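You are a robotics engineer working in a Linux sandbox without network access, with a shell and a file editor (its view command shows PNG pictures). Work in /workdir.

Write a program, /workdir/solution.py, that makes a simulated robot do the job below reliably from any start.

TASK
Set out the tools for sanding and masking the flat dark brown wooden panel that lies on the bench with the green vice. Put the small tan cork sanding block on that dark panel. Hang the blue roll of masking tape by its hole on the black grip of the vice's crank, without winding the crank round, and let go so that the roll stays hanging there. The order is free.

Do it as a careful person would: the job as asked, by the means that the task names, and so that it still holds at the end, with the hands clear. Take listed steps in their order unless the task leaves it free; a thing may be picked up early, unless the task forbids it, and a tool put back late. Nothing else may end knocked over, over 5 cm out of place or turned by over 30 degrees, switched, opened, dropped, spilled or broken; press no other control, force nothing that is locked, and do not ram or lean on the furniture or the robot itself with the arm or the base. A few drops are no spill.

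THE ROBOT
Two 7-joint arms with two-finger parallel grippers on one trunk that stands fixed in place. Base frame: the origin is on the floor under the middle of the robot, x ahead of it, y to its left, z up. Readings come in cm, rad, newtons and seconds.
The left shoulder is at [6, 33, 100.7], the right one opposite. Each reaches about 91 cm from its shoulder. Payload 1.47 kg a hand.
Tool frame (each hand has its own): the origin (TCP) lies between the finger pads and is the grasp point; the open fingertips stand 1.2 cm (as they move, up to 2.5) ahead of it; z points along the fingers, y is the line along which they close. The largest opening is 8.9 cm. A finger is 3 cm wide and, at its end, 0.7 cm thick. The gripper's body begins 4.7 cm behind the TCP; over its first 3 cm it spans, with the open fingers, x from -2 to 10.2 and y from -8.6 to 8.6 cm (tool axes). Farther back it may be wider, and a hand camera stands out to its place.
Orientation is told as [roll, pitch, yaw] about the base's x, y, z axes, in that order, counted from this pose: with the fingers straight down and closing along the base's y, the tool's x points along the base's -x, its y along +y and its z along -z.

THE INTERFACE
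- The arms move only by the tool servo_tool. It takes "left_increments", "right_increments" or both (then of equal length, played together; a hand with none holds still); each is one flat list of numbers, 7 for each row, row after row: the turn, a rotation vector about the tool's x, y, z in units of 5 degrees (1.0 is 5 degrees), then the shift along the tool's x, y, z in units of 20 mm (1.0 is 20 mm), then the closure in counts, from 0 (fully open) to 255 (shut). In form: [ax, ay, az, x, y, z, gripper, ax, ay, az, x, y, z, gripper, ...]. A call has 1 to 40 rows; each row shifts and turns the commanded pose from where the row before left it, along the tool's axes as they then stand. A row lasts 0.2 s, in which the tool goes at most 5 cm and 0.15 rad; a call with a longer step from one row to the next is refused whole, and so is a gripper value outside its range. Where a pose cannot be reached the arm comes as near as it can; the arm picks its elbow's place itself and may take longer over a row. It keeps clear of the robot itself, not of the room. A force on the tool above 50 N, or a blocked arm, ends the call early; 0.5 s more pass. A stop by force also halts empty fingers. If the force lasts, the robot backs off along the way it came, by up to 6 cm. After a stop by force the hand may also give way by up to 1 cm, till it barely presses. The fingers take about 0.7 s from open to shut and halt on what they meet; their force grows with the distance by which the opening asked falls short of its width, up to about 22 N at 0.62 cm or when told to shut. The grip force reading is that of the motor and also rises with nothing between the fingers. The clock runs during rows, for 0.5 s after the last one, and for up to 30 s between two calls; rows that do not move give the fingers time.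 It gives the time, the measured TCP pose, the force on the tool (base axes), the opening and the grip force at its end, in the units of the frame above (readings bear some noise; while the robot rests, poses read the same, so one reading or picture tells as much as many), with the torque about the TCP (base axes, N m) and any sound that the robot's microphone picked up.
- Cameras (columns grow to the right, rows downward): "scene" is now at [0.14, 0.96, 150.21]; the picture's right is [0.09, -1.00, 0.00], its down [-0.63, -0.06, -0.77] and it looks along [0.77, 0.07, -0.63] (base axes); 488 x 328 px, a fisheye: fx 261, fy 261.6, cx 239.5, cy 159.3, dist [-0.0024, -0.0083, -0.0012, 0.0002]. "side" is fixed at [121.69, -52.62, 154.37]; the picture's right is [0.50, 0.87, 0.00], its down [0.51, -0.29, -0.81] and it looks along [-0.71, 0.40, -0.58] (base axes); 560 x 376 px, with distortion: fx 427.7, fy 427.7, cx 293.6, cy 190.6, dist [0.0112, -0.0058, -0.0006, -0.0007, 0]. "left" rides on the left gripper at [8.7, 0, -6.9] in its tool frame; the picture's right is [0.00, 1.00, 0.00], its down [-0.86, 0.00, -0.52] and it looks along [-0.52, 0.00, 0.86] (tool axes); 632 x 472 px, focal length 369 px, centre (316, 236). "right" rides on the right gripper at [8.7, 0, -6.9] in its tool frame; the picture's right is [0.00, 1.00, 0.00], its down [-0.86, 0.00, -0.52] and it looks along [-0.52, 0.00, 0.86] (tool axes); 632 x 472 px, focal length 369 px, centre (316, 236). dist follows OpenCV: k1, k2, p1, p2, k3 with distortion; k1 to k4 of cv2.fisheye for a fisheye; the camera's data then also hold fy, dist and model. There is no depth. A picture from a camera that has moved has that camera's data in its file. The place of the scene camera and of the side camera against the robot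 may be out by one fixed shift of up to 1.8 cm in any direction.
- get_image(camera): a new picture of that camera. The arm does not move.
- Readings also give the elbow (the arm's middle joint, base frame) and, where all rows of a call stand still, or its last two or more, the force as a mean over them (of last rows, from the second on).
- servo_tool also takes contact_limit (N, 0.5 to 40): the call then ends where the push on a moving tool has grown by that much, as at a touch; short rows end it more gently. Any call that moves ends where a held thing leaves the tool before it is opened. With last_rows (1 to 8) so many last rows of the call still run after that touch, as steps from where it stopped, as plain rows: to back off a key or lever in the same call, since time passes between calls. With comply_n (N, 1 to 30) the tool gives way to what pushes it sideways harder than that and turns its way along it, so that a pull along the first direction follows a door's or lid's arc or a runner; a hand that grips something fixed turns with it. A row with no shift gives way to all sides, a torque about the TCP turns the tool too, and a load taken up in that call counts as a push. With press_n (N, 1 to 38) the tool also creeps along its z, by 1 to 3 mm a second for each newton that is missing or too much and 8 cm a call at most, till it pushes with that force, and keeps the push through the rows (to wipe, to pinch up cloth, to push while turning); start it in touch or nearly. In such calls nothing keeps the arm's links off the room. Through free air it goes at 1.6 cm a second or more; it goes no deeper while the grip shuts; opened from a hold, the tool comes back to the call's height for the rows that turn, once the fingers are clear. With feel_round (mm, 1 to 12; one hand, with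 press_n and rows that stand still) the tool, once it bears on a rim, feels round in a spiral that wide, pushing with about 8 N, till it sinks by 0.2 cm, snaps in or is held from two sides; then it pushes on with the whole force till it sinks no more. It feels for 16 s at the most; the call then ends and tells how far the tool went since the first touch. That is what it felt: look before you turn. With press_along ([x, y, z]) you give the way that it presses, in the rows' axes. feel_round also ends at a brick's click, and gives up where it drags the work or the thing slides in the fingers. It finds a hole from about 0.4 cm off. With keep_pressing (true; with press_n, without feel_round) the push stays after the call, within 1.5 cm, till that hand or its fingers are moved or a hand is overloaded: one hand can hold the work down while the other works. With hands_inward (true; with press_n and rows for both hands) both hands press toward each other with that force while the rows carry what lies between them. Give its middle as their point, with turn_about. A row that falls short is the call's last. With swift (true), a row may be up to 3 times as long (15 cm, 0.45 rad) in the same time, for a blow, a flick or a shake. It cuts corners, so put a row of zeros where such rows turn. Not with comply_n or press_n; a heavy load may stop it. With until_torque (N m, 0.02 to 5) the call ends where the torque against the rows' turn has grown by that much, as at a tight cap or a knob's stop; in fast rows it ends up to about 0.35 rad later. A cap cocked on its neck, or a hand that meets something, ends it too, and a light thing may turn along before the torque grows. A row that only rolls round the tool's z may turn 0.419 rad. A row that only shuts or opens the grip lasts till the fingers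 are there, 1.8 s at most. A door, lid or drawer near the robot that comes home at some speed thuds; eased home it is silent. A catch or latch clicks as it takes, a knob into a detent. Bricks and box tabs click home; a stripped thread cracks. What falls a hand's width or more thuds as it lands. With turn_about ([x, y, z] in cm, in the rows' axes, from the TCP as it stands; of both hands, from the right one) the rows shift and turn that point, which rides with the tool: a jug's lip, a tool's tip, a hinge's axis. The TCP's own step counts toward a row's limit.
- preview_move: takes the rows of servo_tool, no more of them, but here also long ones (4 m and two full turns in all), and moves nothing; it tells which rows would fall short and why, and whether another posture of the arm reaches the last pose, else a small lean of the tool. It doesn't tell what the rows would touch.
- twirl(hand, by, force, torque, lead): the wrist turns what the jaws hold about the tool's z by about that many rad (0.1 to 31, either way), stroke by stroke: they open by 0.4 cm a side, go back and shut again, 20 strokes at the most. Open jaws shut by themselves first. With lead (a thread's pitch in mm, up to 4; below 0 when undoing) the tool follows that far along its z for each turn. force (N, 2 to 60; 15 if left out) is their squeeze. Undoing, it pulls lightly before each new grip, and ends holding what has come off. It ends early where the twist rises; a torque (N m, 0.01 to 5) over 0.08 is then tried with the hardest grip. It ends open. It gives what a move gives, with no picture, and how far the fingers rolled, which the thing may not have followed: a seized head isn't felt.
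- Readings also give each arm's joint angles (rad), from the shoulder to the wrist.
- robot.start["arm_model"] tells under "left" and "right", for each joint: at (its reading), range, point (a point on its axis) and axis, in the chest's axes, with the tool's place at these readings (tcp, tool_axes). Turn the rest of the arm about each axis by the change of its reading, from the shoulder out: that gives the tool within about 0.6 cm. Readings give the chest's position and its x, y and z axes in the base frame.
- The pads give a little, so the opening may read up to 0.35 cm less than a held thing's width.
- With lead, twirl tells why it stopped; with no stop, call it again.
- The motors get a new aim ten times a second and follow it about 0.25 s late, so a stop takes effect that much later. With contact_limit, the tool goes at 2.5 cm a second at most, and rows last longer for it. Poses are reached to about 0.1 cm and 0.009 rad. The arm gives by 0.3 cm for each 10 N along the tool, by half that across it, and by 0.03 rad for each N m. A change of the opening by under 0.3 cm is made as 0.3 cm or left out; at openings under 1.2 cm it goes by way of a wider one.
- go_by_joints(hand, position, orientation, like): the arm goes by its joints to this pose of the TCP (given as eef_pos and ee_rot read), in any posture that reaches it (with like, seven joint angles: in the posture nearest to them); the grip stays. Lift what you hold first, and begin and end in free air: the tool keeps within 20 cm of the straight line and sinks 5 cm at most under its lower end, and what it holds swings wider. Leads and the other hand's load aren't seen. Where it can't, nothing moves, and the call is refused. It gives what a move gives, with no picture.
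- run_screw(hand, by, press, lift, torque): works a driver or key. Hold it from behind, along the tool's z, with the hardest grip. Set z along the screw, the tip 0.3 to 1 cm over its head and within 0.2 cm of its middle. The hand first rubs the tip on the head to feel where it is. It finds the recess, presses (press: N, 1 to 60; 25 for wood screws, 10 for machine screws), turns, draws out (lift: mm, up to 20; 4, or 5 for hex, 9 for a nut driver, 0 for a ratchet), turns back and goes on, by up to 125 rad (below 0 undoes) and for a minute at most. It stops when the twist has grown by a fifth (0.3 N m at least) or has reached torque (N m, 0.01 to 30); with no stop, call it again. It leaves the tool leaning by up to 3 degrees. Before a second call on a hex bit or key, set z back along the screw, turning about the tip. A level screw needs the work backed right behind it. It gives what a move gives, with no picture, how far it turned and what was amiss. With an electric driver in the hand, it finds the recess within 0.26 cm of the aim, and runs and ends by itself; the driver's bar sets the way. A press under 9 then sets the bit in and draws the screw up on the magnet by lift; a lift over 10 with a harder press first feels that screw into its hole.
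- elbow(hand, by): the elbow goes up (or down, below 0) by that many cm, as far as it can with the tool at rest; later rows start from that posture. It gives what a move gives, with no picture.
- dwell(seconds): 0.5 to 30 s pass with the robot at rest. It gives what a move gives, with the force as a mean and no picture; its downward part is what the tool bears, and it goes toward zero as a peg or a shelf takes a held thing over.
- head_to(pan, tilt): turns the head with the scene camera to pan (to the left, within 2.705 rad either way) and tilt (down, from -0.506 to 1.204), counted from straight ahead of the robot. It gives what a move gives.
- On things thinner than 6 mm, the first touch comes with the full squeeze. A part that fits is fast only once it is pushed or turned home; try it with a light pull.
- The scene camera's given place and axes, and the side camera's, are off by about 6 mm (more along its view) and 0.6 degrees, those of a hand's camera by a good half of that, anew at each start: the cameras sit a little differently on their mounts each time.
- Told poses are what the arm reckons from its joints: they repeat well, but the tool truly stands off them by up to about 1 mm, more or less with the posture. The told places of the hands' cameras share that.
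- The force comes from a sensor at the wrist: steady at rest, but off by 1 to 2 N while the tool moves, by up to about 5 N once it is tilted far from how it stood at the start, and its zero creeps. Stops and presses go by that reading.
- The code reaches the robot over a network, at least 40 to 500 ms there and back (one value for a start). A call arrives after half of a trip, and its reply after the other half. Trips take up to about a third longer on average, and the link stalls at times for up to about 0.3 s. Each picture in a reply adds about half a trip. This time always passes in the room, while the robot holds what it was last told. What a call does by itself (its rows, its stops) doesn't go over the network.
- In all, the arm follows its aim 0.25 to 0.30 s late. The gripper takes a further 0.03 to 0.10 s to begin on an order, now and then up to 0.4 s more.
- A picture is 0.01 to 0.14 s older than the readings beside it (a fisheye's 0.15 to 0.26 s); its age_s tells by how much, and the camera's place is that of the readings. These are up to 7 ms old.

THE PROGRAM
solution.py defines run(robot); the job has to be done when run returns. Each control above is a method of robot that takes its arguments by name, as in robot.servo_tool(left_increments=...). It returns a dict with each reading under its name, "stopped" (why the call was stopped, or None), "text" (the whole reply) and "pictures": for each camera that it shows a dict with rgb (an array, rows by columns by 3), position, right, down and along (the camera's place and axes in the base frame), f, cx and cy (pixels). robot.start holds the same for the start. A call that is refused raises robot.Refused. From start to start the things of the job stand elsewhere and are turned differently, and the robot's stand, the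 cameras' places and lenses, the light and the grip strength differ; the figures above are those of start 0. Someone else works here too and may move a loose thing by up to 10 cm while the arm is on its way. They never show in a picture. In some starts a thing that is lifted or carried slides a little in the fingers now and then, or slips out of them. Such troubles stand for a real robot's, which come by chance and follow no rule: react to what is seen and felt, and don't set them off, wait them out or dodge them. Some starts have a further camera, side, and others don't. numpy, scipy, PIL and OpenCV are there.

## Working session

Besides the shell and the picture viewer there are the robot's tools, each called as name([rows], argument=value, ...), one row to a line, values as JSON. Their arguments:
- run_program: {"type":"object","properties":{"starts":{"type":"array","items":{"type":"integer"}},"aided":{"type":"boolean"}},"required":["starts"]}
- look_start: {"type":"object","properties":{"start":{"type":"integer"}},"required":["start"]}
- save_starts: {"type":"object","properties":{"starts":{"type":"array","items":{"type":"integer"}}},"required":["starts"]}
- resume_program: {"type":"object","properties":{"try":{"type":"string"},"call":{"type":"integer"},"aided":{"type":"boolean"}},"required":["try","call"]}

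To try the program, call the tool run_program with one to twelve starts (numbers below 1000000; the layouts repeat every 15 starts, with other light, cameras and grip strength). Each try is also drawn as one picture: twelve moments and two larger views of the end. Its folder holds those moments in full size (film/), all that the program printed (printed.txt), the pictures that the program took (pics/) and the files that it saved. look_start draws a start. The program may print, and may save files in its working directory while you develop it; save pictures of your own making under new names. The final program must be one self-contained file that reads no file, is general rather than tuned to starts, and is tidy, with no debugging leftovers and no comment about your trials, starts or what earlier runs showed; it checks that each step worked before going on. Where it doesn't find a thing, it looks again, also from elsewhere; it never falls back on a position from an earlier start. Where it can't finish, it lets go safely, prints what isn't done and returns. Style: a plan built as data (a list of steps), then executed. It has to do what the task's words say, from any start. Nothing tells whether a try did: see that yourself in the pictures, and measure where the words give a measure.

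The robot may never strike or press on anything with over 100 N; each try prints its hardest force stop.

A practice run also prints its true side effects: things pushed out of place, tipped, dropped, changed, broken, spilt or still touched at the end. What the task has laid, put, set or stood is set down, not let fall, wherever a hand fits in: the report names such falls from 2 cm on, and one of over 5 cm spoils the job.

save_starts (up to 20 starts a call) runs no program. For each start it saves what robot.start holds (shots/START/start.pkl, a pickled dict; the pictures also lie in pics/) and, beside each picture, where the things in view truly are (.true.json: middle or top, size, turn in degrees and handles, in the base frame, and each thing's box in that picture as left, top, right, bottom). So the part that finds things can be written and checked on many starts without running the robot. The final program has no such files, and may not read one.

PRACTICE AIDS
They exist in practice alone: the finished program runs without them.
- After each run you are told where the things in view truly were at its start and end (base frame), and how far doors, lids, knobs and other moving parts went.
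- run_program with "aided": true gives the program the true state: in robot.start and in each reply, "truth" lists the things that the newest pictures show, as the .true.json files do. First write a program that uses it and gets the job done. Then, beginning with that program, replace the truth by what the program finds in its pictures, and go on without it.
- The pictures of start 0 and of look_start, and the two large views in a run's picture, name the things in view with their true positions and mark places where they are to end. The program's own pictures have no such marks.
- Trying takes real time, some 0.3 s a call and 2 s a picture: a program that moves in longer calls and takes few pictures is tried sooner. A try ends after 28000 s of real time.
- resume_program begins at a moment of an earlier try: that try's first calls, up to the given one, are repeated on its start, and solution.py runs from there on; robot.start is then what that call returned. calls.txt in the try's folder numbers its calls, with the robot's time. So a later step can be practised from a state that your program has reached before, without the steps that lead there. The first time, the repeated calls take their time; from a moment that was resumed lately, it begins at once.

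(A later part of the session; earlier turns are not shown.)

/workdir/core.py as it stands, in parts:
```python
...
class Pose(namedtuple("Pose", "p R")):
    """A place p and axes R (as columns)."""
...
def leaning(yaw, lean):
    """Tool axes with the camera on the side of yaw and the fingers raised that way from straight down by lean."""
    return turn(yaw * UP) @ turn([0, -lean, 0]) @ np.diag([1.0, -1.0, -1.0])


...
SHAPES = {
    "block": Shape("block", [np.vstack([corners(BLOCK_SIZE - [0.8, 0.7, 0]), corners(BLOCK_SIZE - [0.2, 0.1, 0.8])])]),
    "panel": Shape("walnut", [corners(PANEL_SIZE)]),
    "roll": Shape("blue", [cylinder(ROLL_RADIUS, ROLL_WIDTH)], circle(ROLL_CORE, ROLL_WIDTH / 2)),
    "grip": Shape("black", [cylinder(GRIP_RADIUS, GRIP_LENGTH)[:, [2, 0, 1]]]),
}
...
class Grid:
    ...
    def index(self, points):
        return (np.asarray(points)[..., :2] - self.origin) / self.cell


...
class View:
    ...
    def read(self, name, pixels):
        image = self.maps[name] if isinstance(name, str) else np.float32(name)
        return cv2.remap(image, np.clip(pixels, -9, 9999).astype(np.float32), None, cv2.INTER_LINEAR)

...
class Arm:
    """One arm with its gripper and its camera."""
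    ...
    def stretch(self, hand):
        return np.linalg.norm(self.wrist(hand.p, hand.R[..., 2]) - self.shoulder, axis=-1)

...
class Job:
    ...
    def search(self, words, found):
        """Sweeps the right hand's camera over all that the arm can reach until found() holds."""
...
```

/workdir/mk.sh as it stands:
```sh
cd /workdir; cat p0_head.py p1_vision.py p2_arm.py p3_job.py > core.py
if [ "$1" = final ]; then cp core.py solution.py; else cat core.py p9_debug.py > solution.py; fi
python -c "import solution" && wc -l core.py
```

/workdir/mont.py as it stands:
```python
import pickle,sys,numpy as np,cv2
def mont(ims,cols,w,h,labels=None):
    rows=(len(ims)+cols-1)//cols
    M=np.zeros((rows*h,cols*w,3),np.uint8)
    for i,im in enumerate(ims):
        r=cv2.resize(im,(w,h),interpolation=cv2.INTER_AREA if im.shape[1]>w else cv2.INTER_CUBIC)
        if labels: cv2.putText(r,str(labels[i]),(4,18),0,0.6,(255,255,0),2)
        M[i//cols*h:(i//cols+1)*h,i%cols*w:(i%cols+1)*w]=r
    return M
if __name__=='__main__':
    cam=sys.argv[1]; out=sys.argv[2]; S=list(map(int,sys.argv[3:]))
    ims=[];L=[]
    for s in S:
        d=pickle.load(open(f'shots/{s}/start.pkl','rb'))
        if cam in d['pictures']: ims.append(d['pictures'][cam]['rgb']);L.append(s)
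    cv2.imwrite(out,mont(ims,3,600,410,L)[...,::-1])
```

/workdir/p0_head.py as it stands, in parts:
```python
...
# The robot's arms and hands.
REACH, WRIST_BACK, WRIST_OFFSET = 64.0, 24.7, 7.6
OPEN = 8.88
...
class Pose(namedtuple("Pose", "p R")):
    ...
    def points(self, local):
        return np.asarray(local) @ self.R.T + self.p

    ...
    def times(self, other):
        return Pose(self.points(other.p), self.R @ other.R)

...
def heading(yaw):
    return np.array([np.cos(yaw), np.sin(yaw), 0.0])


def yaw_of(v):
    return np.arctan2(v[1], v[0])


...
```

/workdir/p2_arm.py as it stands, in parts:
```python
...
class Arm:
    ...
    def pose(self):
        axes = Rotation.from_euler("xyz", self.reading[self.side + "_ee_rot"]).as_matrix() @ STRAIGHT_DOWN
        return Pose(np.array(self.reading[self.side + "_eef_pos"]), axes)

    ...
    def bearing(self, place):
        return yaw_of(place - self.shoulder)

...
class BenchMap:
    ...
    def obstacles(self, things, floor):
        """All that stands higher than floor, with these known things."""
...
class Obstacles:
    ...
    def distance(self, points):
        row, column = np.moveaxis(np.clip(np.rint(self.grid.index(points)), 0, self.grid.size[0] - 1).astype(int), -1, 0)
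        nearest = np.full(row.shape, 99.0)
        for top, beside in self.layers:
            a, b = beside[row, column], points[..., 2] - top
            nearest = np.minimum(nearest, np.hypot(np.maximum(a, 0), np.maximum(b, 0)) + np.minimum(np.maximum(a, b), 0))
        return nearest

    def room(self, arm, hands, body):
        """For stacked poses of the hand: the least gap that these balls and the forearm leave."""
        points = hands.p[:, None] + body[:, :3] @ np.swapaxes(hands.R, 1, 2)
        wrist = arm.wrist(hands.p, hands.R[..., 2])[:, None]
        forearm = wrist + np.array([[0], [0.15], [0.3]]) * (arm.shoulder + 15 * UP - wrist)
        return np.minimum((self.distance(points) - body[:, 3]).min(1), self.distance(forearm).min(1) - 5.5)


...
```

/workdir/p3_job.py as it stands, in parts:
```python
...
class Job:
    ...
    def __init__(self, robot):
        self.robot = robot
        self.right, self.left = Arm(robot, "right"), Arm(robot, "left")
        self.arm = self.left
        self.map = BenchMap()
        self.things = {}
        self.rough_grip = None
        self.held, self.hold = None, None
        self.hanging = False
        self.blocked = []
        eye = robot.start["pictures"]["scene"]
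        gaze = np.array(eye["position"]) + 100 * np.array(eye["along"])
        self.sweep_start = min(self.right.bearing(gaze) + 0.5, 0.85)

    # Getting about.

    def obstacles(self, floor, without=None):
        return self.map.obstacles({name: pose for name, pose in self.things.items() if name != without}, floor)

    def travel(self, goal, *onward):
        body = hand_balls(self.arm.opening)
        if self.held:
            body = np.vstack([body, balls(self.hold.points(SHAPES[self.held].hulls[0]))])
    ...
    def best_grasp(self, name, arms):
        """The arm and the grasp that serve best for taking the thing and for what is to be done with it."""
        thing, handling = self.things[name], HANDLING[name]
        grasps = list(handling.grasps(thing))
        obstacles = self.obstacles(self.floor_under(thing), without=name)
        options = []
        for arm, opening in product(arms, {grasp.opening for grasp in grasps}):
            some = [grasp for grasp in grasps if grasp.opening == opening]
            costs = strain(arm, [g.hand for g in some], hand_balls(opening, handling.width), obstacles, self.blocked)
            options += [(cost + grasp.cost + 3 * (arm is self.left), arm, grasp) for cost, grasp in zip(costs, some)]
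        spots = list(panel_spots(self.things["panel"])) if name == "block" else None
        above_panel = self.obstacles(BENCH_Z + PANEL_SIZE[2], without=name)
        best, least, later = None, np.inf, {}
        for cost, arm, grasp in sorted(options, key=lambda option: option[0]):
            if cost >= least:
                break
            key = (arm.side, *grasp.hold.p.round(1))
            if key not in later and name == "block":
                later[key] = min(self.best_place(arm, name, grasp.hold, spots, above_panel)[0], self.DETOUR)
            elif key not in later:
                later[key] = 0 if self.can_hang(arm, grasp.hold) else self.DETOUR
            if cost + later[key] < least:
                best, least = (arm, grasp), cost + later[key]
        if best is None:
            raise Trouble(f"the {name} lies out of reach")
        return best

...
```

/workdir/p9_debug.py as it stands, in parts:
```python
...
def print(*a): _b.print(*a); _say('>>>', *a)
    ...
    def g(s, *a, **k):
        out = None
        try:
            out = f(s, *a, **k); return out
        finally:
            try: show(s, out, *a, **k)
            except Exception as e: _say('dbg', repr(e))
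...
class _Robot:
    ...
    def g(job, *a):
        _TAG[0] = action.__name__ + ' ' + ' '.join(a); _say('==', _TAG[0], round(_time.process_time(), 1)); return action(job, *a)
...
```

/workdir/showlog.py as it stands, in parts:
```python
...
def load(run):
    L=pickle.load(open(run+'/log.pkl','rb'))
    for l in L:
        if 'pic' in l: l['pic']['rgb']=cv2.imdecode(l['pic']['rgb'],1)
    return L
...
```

View /workdir/runs/011_start15/film.png

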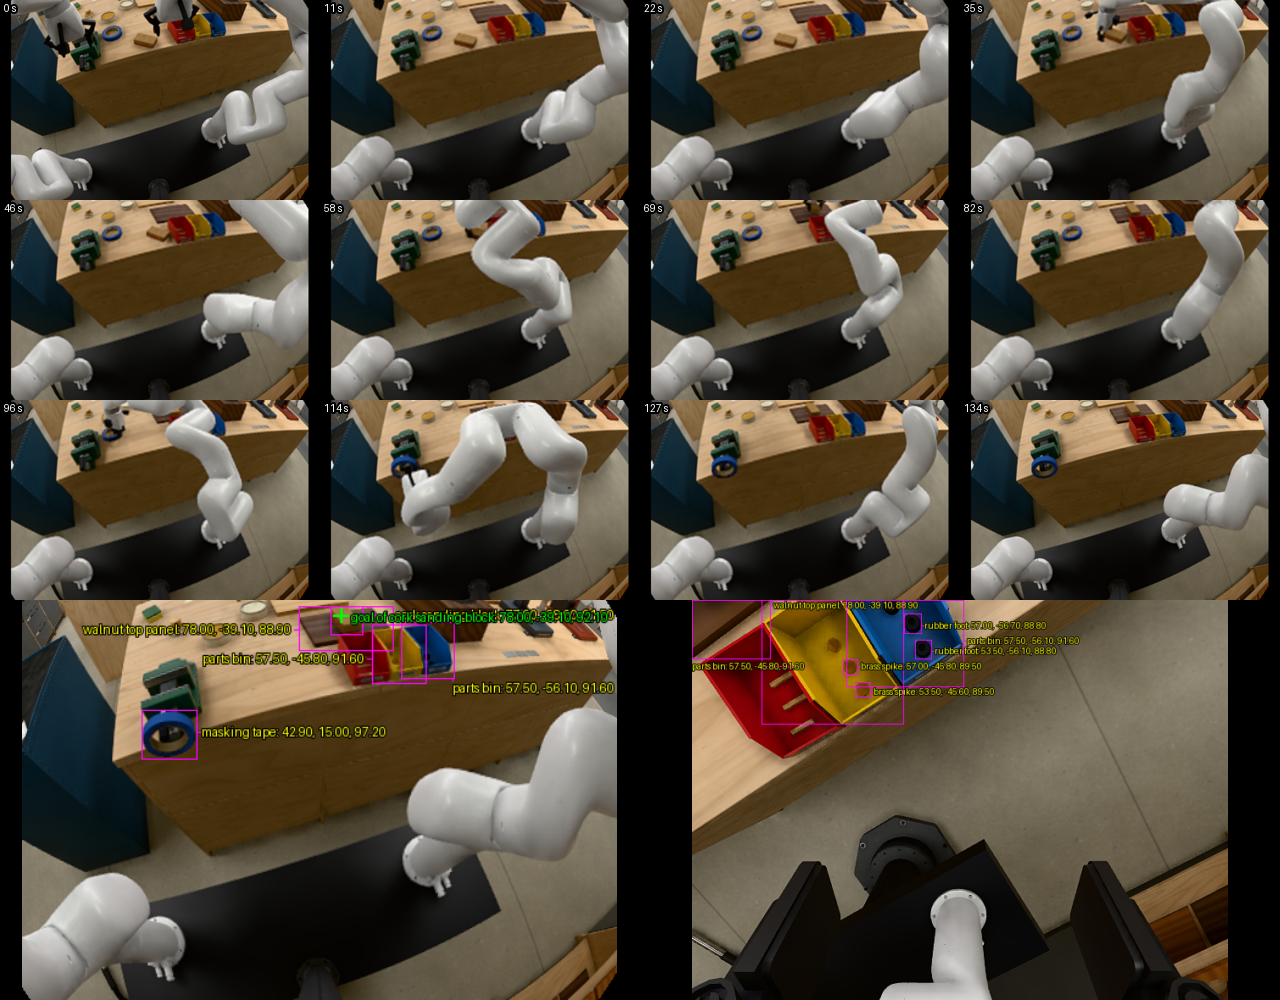

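```bash
cd /workdir && cat > evq.py <<'E'
import re,glob,pickle,numpy as np
from core import *
class R: start=pickle.load(open('shots/0/start.pkl','rb'))
a=Arm(R(),'right'); out=[]
for f in glob.glob('runs/0*/out.txt'):
    for l in open(f):
        m=re.search(r' r p=\[(.*?)\] yl=\[(.*?)\] q=\[(.*?)\]',l)
        if m:
            p,yl,q=(np.array(g.split(),float) for g in m.groups())
            if q[3]>2.35: out.append((q[3],a.stretch(Pose(p,leaning(*yl))),q[5]))
for o in sorted(out)[::-1][:60:2]: print('%.2f %.1f %.2f'%o,end=' | ')
E
python evq.py; head -5 runs/011_start15/calls.txt | cut -c1-200
```

```text
3.16 10.7 1.22 | 2.60 28.1 0.87 | 2.59 28.3 0.85 | 2.56 27.1 1.66 | 2.52 30.7 1.10 | 2.52 30.5 1.17 | 2.52 28.2 1.68 | 2.51 31.0 1.18 | 2.49 29.5 1.79 | 2.46 30.3 1.79 | 2.42 31.3 1.84 | 2.39 35.5 1.03 | 2.38 36.0 1.02 | 2.38 32.6 1.57 | 2.38 32.5 1.56 | 2.37 32.7 1.58 | 2.36 36.3 0.91 | 1 1.9 s servo_tool
2 5.5 s go_by_joints
3 7.3 s servo_tool
4 10.9 s go_by_joints
5 11.0 s get_image
```

save_starts(starts=[15,19,29,34,44,49,59,64,74,79,89,30,32,37,42,52,57,47,62,67])

```text
shots/15: start.pkl, pics/000_scene.true.json, pics/000_right.true.json, pics/000_left.true.json, pics/000_side.true.json
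shots/19: start.pkl, pics/000_scene.true.json, pics/000_right.true.json, pics/000_left.true.json, pics/000_side.true.json
shots/29: start.pkl, pics/000_scene.true.json, pics/000_right.true.json, pics/000_left.true.json, pics/000_side.true.json
shots/34: start.pkl, pics/000_scene.true.json, pics/000_right.true.json, pics/000_left.true.json, pics/000_side.true.json
shots/44: start.pkl, pics/000_scene.true.json, pics/000_right.true.json, pics/000_left.true.json, pics/000_side.true.json
shots/49: start.pkl, pics/000_scene.true.json, pics/000_right.true.json, pics/000_left.true.json, pics/000_side.true.json
shots/59: start.pkl, pics/000_scene.true.json, pics/000_right.true.json, pics/000_left.true.json, pics/000_side.true.json
shots/64: start.pkl, pics/000_scene.true.json, pics/000_right.true.json, pics/000_left.true.json, pics/000_side.true.json
shots/74: start.pkl, pics/000_scene.true.json, pics/000_right.true.json, pics/000_left.true.json, pics/000_side.true.json
shots/79: start.pkl, pics/000_scene.true.json, pics/000_right.true.json, pics/000_left.true.json, pics/000_side.true.json
shots/89: start.pkl, pics/000_scene.true.json, pics/000_right.true.json, pics/000_left.true.json, pics/000_side.true.json
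shots/30: start.pkl, pics/000_scene.true.json, pics/000_right.true.json, pics/000_left.true.json, pics/000_side.true.json
shots/32: start.pkl, pics/000_scene.true.json, pics/000_right.true.json, pics/000_left.true.json, pics/000_side.true.json
shots/37: start.pkl, pics/000_scene.true.json, pics/000_right.true.json, pics/000_left.true.json, pics/000_side.true.json
shots/42: start.pkl, pics/000_scene.true.json, pics/000_right.true.json, pics/000_left.true.json, pics/000_side.true.json
shots/52: start.pkl, pics/000_scene.true.json, pics/000_right.true.json, pics/000_left.true.json, pics/000_side.true.json
shots/57: start.pkl, pics/000_scene.true.json, pics/000_right.true.json, pics/000_left.true.json, pics/000_side.true.json
shots/47: start.pkl, pics/000_scene.true.json, pics/000_right.true.json, pics/000_left.true.json, pics/000_side.true.json
shots/62: start.pkl, pics/000_scene.true.json, pics/000_right.true.json, pics/000_left.true.json, pics/000_side.true.json
shots/67: start.pkl, pics/000_scene.true.json, pics/000_right.true.json, pics/000_left.true.json, pics/000_side.true.json
```

```bash
cd /workdir && python - <<'E'
import pickle,os,numpy as np
S=sorted(map(int,os.listdir('shots')),key=lambda s:(s%15,s))
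for s in S:
    d=pickle.load(open(f'shots/{s}/start.pkl','rb'))
    print(s%15,s,d['head pan, tilt'],np.round(d['pictures']['scene']['position'],1),d['left_eef_pos'],d['right_eef_pos'],d['chest position'],list(d['pictures']))
E
python mont.py scene v/a.png 15 19 29 34 44 49 59 64 74 30 32 37
```

```text
0 0 [0.093, 0.688] [1.000e-01 1.000e+00 1.502e+02] [36.63, 13.73, 118.5] [33.44, -20.36, 116.8] [0.0, 0.0, 100.69] ['scene', 'right', 'left', 'side']
0 15 [-0.33, 1.101] [ -3.2  -2.4 146.5] [37.33, 11.83, 113.33] [34.21, -19.02, 113.25] [-0.01, 0.0, 100.7] ['scene', 'right', 'left', 'side']
0 30 [-0.058, 0.674] [  0.2  -0.6 150.4] [37.54, 11.19, 118.62] [38.57, -25.56, 110.68] [0.0, 0.01, 100.71] ['scene', 'right', 'left', 'side']
1 1 [-0.346, 1.133] [ -3.5  -2.4 146.2] [37.5, 11.37, 109.05] [34.4, -18.69, 119.1] [0.01, 0.02, 100.7] ['scene', 'right', 'left', 'side']
2 2 [-0.206, 0.435] [  0.9  -2.3 153. ] [37.44, 11.51, 119.21] [34.36, -18.76, 115.79] [-0.01, 0.01, 100.71] ['scene', 'right', 'left', 'side']
2 32 [0.159, 1.107] [ -3.    1.2 146.4] [37.76, 10.31, 118.44] [38.27, -25.89, 110.77] [-0.02, 0.01, 100.71] ['scene', 'right', 'left', 'side']
2 47 [-0.264, 1.059] [ -2.7  -2.  146.8] [38.65, 6.29, 117.39] [37.06, -27.74, 111.46] [0.0, -0.0, 100.7] ['scene', 'right', 'left', 'side']
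2 62 [0.243, 0.688] [-1.000e-01  2.500e+00  1.502e+02] [37.99, 9.53, 118.53] [31.44, -23.37, 119.95] [-0.0, -0.0, 100.69] ['scene', 'right', 'left', 'side']
3 3 [0.042, 0.513] [  0.9   0.5 152.1] [37.91, 9.82, 115.3] [40.12, -23.07, 109.3] [-0.0, -0.0, 100.69] ['scene', 'right', 'left', 'side']
4 4 [-0.831, 0.429] [ -2.5  -8.4 153. ] [38.99, -4.02, 106.95] [33.66, -45.88, 113.79] [-0.01, -0.0, 100.69] ['scene', 'right', 'left', 'side']
4 19 [-0.836, 0.531] [ -2.8  -8.2 151.9] [38.4, -7.71, 110.64] [18.62, -71.01, 111.13] [-0.02, -0.0, 100.7] ['scene', 'right', 'left', 'side']
4 34 [-0.581, 0.695] [ -1.6  -5.7 150.1] [31.96, -1.8, 117.34] [35.33, -53.48, 114.14] [-0.01, -0.01, 100.71] ['scene', 'right', 'left', 'side']
4 49 [-0.482, 0.431] [-1.00e-01 -5.30e+00  1.53e+02] [31.57, -5.53, 116.44] [43.58, -46.58, 116.41] [-0.01, 0.0, 100.7] ['scene', 'right', 'left', 'side']
4 64 [-1.005, 0.81] [ -5.   -8.2 149. ] [38.95, -4.29, 106.99] [34.95, -53.72, 111.39] [0.02, -0.01, 100.68] ['scene', 'right', 'left', 'side']
4 79 [-0.787, 0.611] [ -2.6  -7.6 151. ] [38.72, -5.87, 107.04] [29.49, -42.46, 119.05] [-0.01, 0.01, 100.72] ['scene', 'right', 'left', 'side']
5 5 [0.354, 0.482] [  0.4   3.9 152.4] [36.41, 14.46, 114.62] [35.98, -15.4, 114.85] [-0.01, 0.01, 100.7] ['scene', 'right', 'left', 'side']
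6 6 [0.248, 0.468] [  0.8   2.8 152.6] [35.51, 16.43, 111.93] [36.18, -14.94, 110.59] [-0.01, 0.01, 100.68] ['scene', 'right', 'left', 'side']
7 7 [-0.344, 0.717] [ -0.6  -3.4 149.9] [36.84, 13.18, 109.16] [33.56, -20.2, 114.89] [0.0, 0.0, 100.69] ['scene', 'right', 'left', 'side']
7 37 [0.129, 0.937] [ -1.5   1.1 147.8] [37.97, 9.69, 117.92] [35.28, -17.04, 116.23] [0.01, -0.02, 100.7] ['scene', 'right', 'left', 'side']
7 52 [-0.26, 0.628] [ 1.000e-01 -2.800e+00  1.508e+02] [37.47, 11.12, 116.15] [37.9, -26.51, 109.26] [0.02, 0.02, 100.71] ['scene', 'right', 'left', 'side']
7 67 [-0.445, 1.157] [ -4.   -3.  146.1] [38.24, 8.43, 109.22] [34.72, -18.11, 111.7] [-0.01, -0.01, 100.71] ['scene', 'right', 'left', 'side']
8 8 [0.112, 0.845] [ -0.8   1.  148.6] [38.91, 4.35, 106.99] [30.64, -24.45, 118.74] [0.01, 0.01, 100.71] ['scene', 'right', 'left', 'side']
9 9 [0.405, 0.424] [  0.3   4.5 153.1] [41.89, 19.71, 112.63] [35.53, -16.41, 115.61] [0.01, 0.01, 100.71] ['scene', 'right', 'left', 'side']
10 10 [-0.014, 1.002] [-2.000e+00 -1.000e-01  1.472e+02] [38.04, 9.31, 119.13] [34.16, -19.05, 119.81] [-0.01, -0.01, 100.71] ['scene', 'right', 'left', 'side']
11 11 [-0.176, 0.873] [ -1.1  -1.6 148.4] [34.22, 19.04, 111.73] [36.68, -13.62, 109.58] [-0.0, -0.02, 100.7] ['scene', 'right', 'left', 'side']
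12 12 [-0.246, 0.84] [ -1.   -2.3 148.7] [34.18, 19.08, 114.97] [38.37, -7.84, 110.57] [0.0, 0.01, 100.7] ['scene', 'right', 'left', 'side']
12 42 [-0.002, 0.764] [ -0.2  -0.  149.4] [40.37, 22.59, 109.99] [36.26, -14.7, 118.06] [0.0, -0.01, 100.71] ['scene', 'right', 'left', 'side']
12 57 [0.155, 0.979] [ -1.9   1.3 147.4] [33.67, 20.02, 111.26] [36.61, -13.83, 115.42] [-0.01, 0.01, 100.7] ['scene', 'right', 'left', 'side']
13 13 [0.134, 0.445] [  1.    1.5 152.9] [36.3, 14.65, 110.89] [36.68, -13.53, 113.44] [0.0, 0.01, 100.7] ['scene', 'right', 'left', 'side']
14 14 [-0.569, 0.438] [ -0.6  -6.1 152.9] [31.72, -4.69, 114.95] [35.85, -42.27, 114.17] [0.01, 0.01, 100.69] ['scene', 'right', 'left', 'side']
14 29 [-0.929, 0.602] [ -3.7  -8.6 151.1] [39.17, -1.95, 111.55] [34.65, -48.67, 115.91] [-0.02, 0.01, 100.69] ['scene', 'right', 'left', 'side']
14 44 [-0.555, 0.454] [ -0.6  -6.  152.8] [38.76, -5.6, 107.01] [34.14, -51.0, 116.77] [-0.0, -0.02, 100.71] ['scene', 'right', 'left', 'side']
14 59 [-0.89, 0.768] [ -3.9  -7.7 149.4] [39.09, -0.9, 116.73] [18.62, -71.03, 109.01] [-0.0, 0.01, 100.69] ['scene', 'right', 'left', 'side']
14 74 [-0.501, 0.904] [ -2.3  -4.3 148.1] [31.83, -3.21, 117.95] [18.66, -70.99, 118.5] [0.01, -0.01, 100.7] ['scene', 'right', 'left', 'side']
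14 89 [-0.639, 0.874] [ -2.8  -5.5 148.4] [31.61, -4.97, 113.96] [40.74, -51.35, 112.39] [0.0, -0.0, 100.7] ['scene', 'right', 'left', 'side']
```

View /workdir/v/a.png

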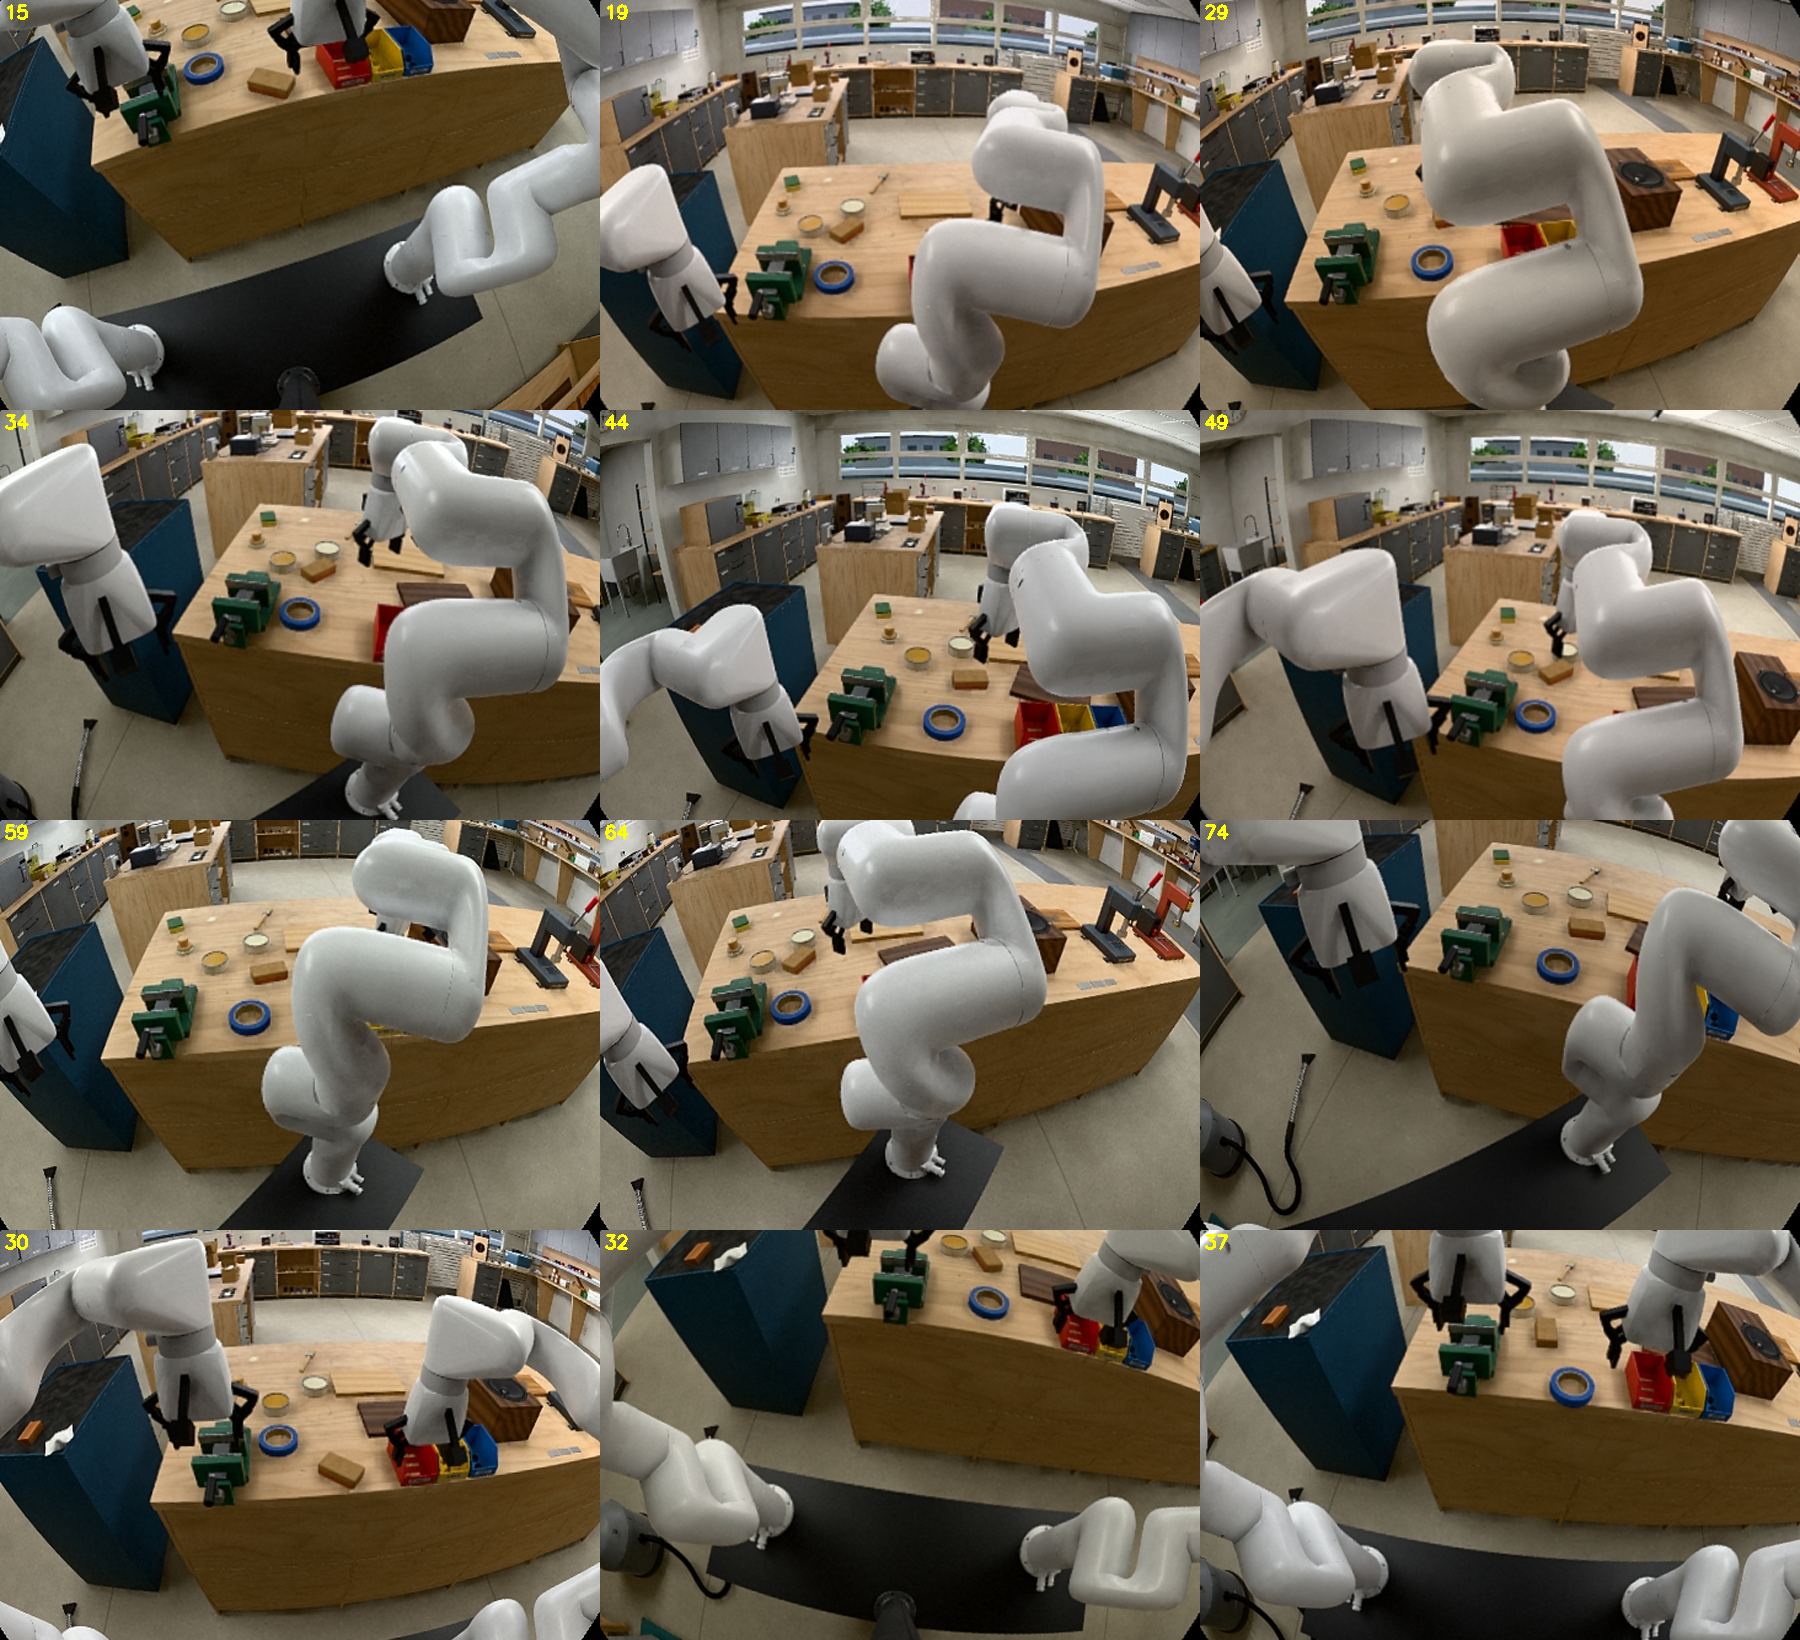

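```bash
cd /workdir && python - <<'E'
s=open('p3_job.py').read()
old=s[s.index('        eye = robot.start["pictures"]["scene"]'):s.index("    # Getting about.")]
s=s.replace(old,'''        ahead = 75 * heading(yaw_of(self.left.pose.p + self.right.pose.p))
        self.sweep_start = min(self.right.bearing(ahead) + 0.5, 0.85)

''')
s=s.replace('''            options += [(cost + grasp.cost + 3 * (arm is self.left), arm, grasp) for cost, grasp in zip(costs, some)]
''','''            gripped = np.array([g.hand.times(g.hold).points(SHAPES[name].hulls[0]) for g in some])
            costs += 5 * np.maximum(0.8 - obstacles.distance(gripped).min(1), 0) + 3 * (arm is self.left)
            options += [(cost + grasp.cost, arm, grasp) for cost, grasp in zip(costs, some)]
''')
open('p3_job.py','w').write(s)
s=open('p2_arm.py').read()
s=s.replace('''        """For stacked poses of the hand: the least gap that these balls and the forearm leave."""''','''        """For stacked poses of the hand: the least gap that these balls, the forearm and the folded arm leave."""''')
s=s.replace('''        return np.minimum((self.distance(points) - body[:, 3]).min(1), self.distance(forearm).min(1) - 5.5)
''','''        return np.minimum.reduce([(self.distance(points) - body[:, 3]).min(1), self.distance(forearm).min(1) - 5.5,
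                                  arm.stretch(hands) - FOLDED])
''')
open('p2_arm.py','w').write(s)
s=open('p0_head.py').read()
s=s.replace("REACH, WRIST_BACK, WRIST_OFFSET = 64.0, 24.7, 7.6","REACH, FOLDED, WRIST_BACK, WRIST_OFFSET = 64.0, 18.0, 24.7, 7.6")
open('p0_head.py','w').write(s)
E
sh mk.sh; python evroute.py runs/011_start{15,19,29} runs/010_start14 runs/009_start4; python showlog.py 011_start15:11,12,13,14,15,16
```

```text
1131 core.py
011_start15 block [0.9 0.1] top 95.1 len 37 [92.2 92.4 92.6 92.8 94.5 94.7 94.9 95.1 93.8 94. ]
011_start15 block [0.7 0.3] top 97.3 len 33 [92.2 96.9 97.1 97.3 96.  94.7 94.9 95.1 93.8 94. ]
011_start15 roll [-0.9  0. ] top 113.8 len 60 [ 91.8  95.4 103.6 110.3 112.6 113.4 112.8 106.1  98.   98.9]
011_start19 block [-1.5  0. ] top 95.1 len 42 [92.2 92.4 92.6 92.8 94.5 94.7 94.9 95.1 93.8 94. ]
011_start19 block [-1.5  0. ] top 95.1 len 46 [92.2 92.4 92.6 92.8 93.  94.7 94.9 95.1 93.8 94. ]
011_start19 block [-1.5  0. ] top 95.1 len 42 [92.2 92.4 92.6 92.8 94.5 94.7 94.9 95.1 93.8 94. ]
011_start19 roll [-0.3  0. ] top 109.6 len 40 [ 97.8  99.9 100.6 101.3 102.1 105.9 108.3 109.1 108.5 103.4]
011_start19 roll [-0.3  0. ] top 108.1 len 41 [ 91.8  92.4  97.6  98.3 102.1 104.4 106.8 107.6 107.   98.9]
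011_start19 roll [-0.5  0. ] top 108.5 len 44 [ 91.8  92.4  93.1  98.3 102.1 105.9 106.8 107.6 108.5 101.9]
011_start29 block [1. 0.] top 95.1 len 29 [92.2 92.4 94.1 94.3 94.5 94.7 94.9 95.1 93.8 94. ]
011_start29 roll [-0.5  0. ] top 106.6 len 39 [ 91.8  96.9  97.6  98.3 102.1 104.4 105.3 106.1 105.5  98.9]
010_start14 block [0.9 0. ] top 95.1 len 29 [92.2 92.4 94.1 94.3 94.5 94.7 94.9 95.1 93.8 94. ]
010_start14 roll [-0.5  0. ] top 106.6 len 39 [ 91.8  96.9  97.6  98.3 102.1 104.4 105.3 106.1 105.5  98.9]
009_start4 block [-1.5  0.5] top 97.8 len 72 [92.2 92.4 97.1 97.3 97.5 97.7 96.4 96.6 96.8 94. ]
009_start4 block [-1.5  0. ] top 95.1 len 43 [92.2 92.4 92.6 92.8 93.  94.7 94.9 95.1 93.8 94. ]
009_start4 roll [-0.3  0. ] top 110.6 len 47 [ 91.8  92.4  97.6  98.3 102.1 107.4 109.8 110.6 110.   98.9]
{'roll': np.float64(109.10417353838628), 'block': np.float64(95.64444444444445)}
```

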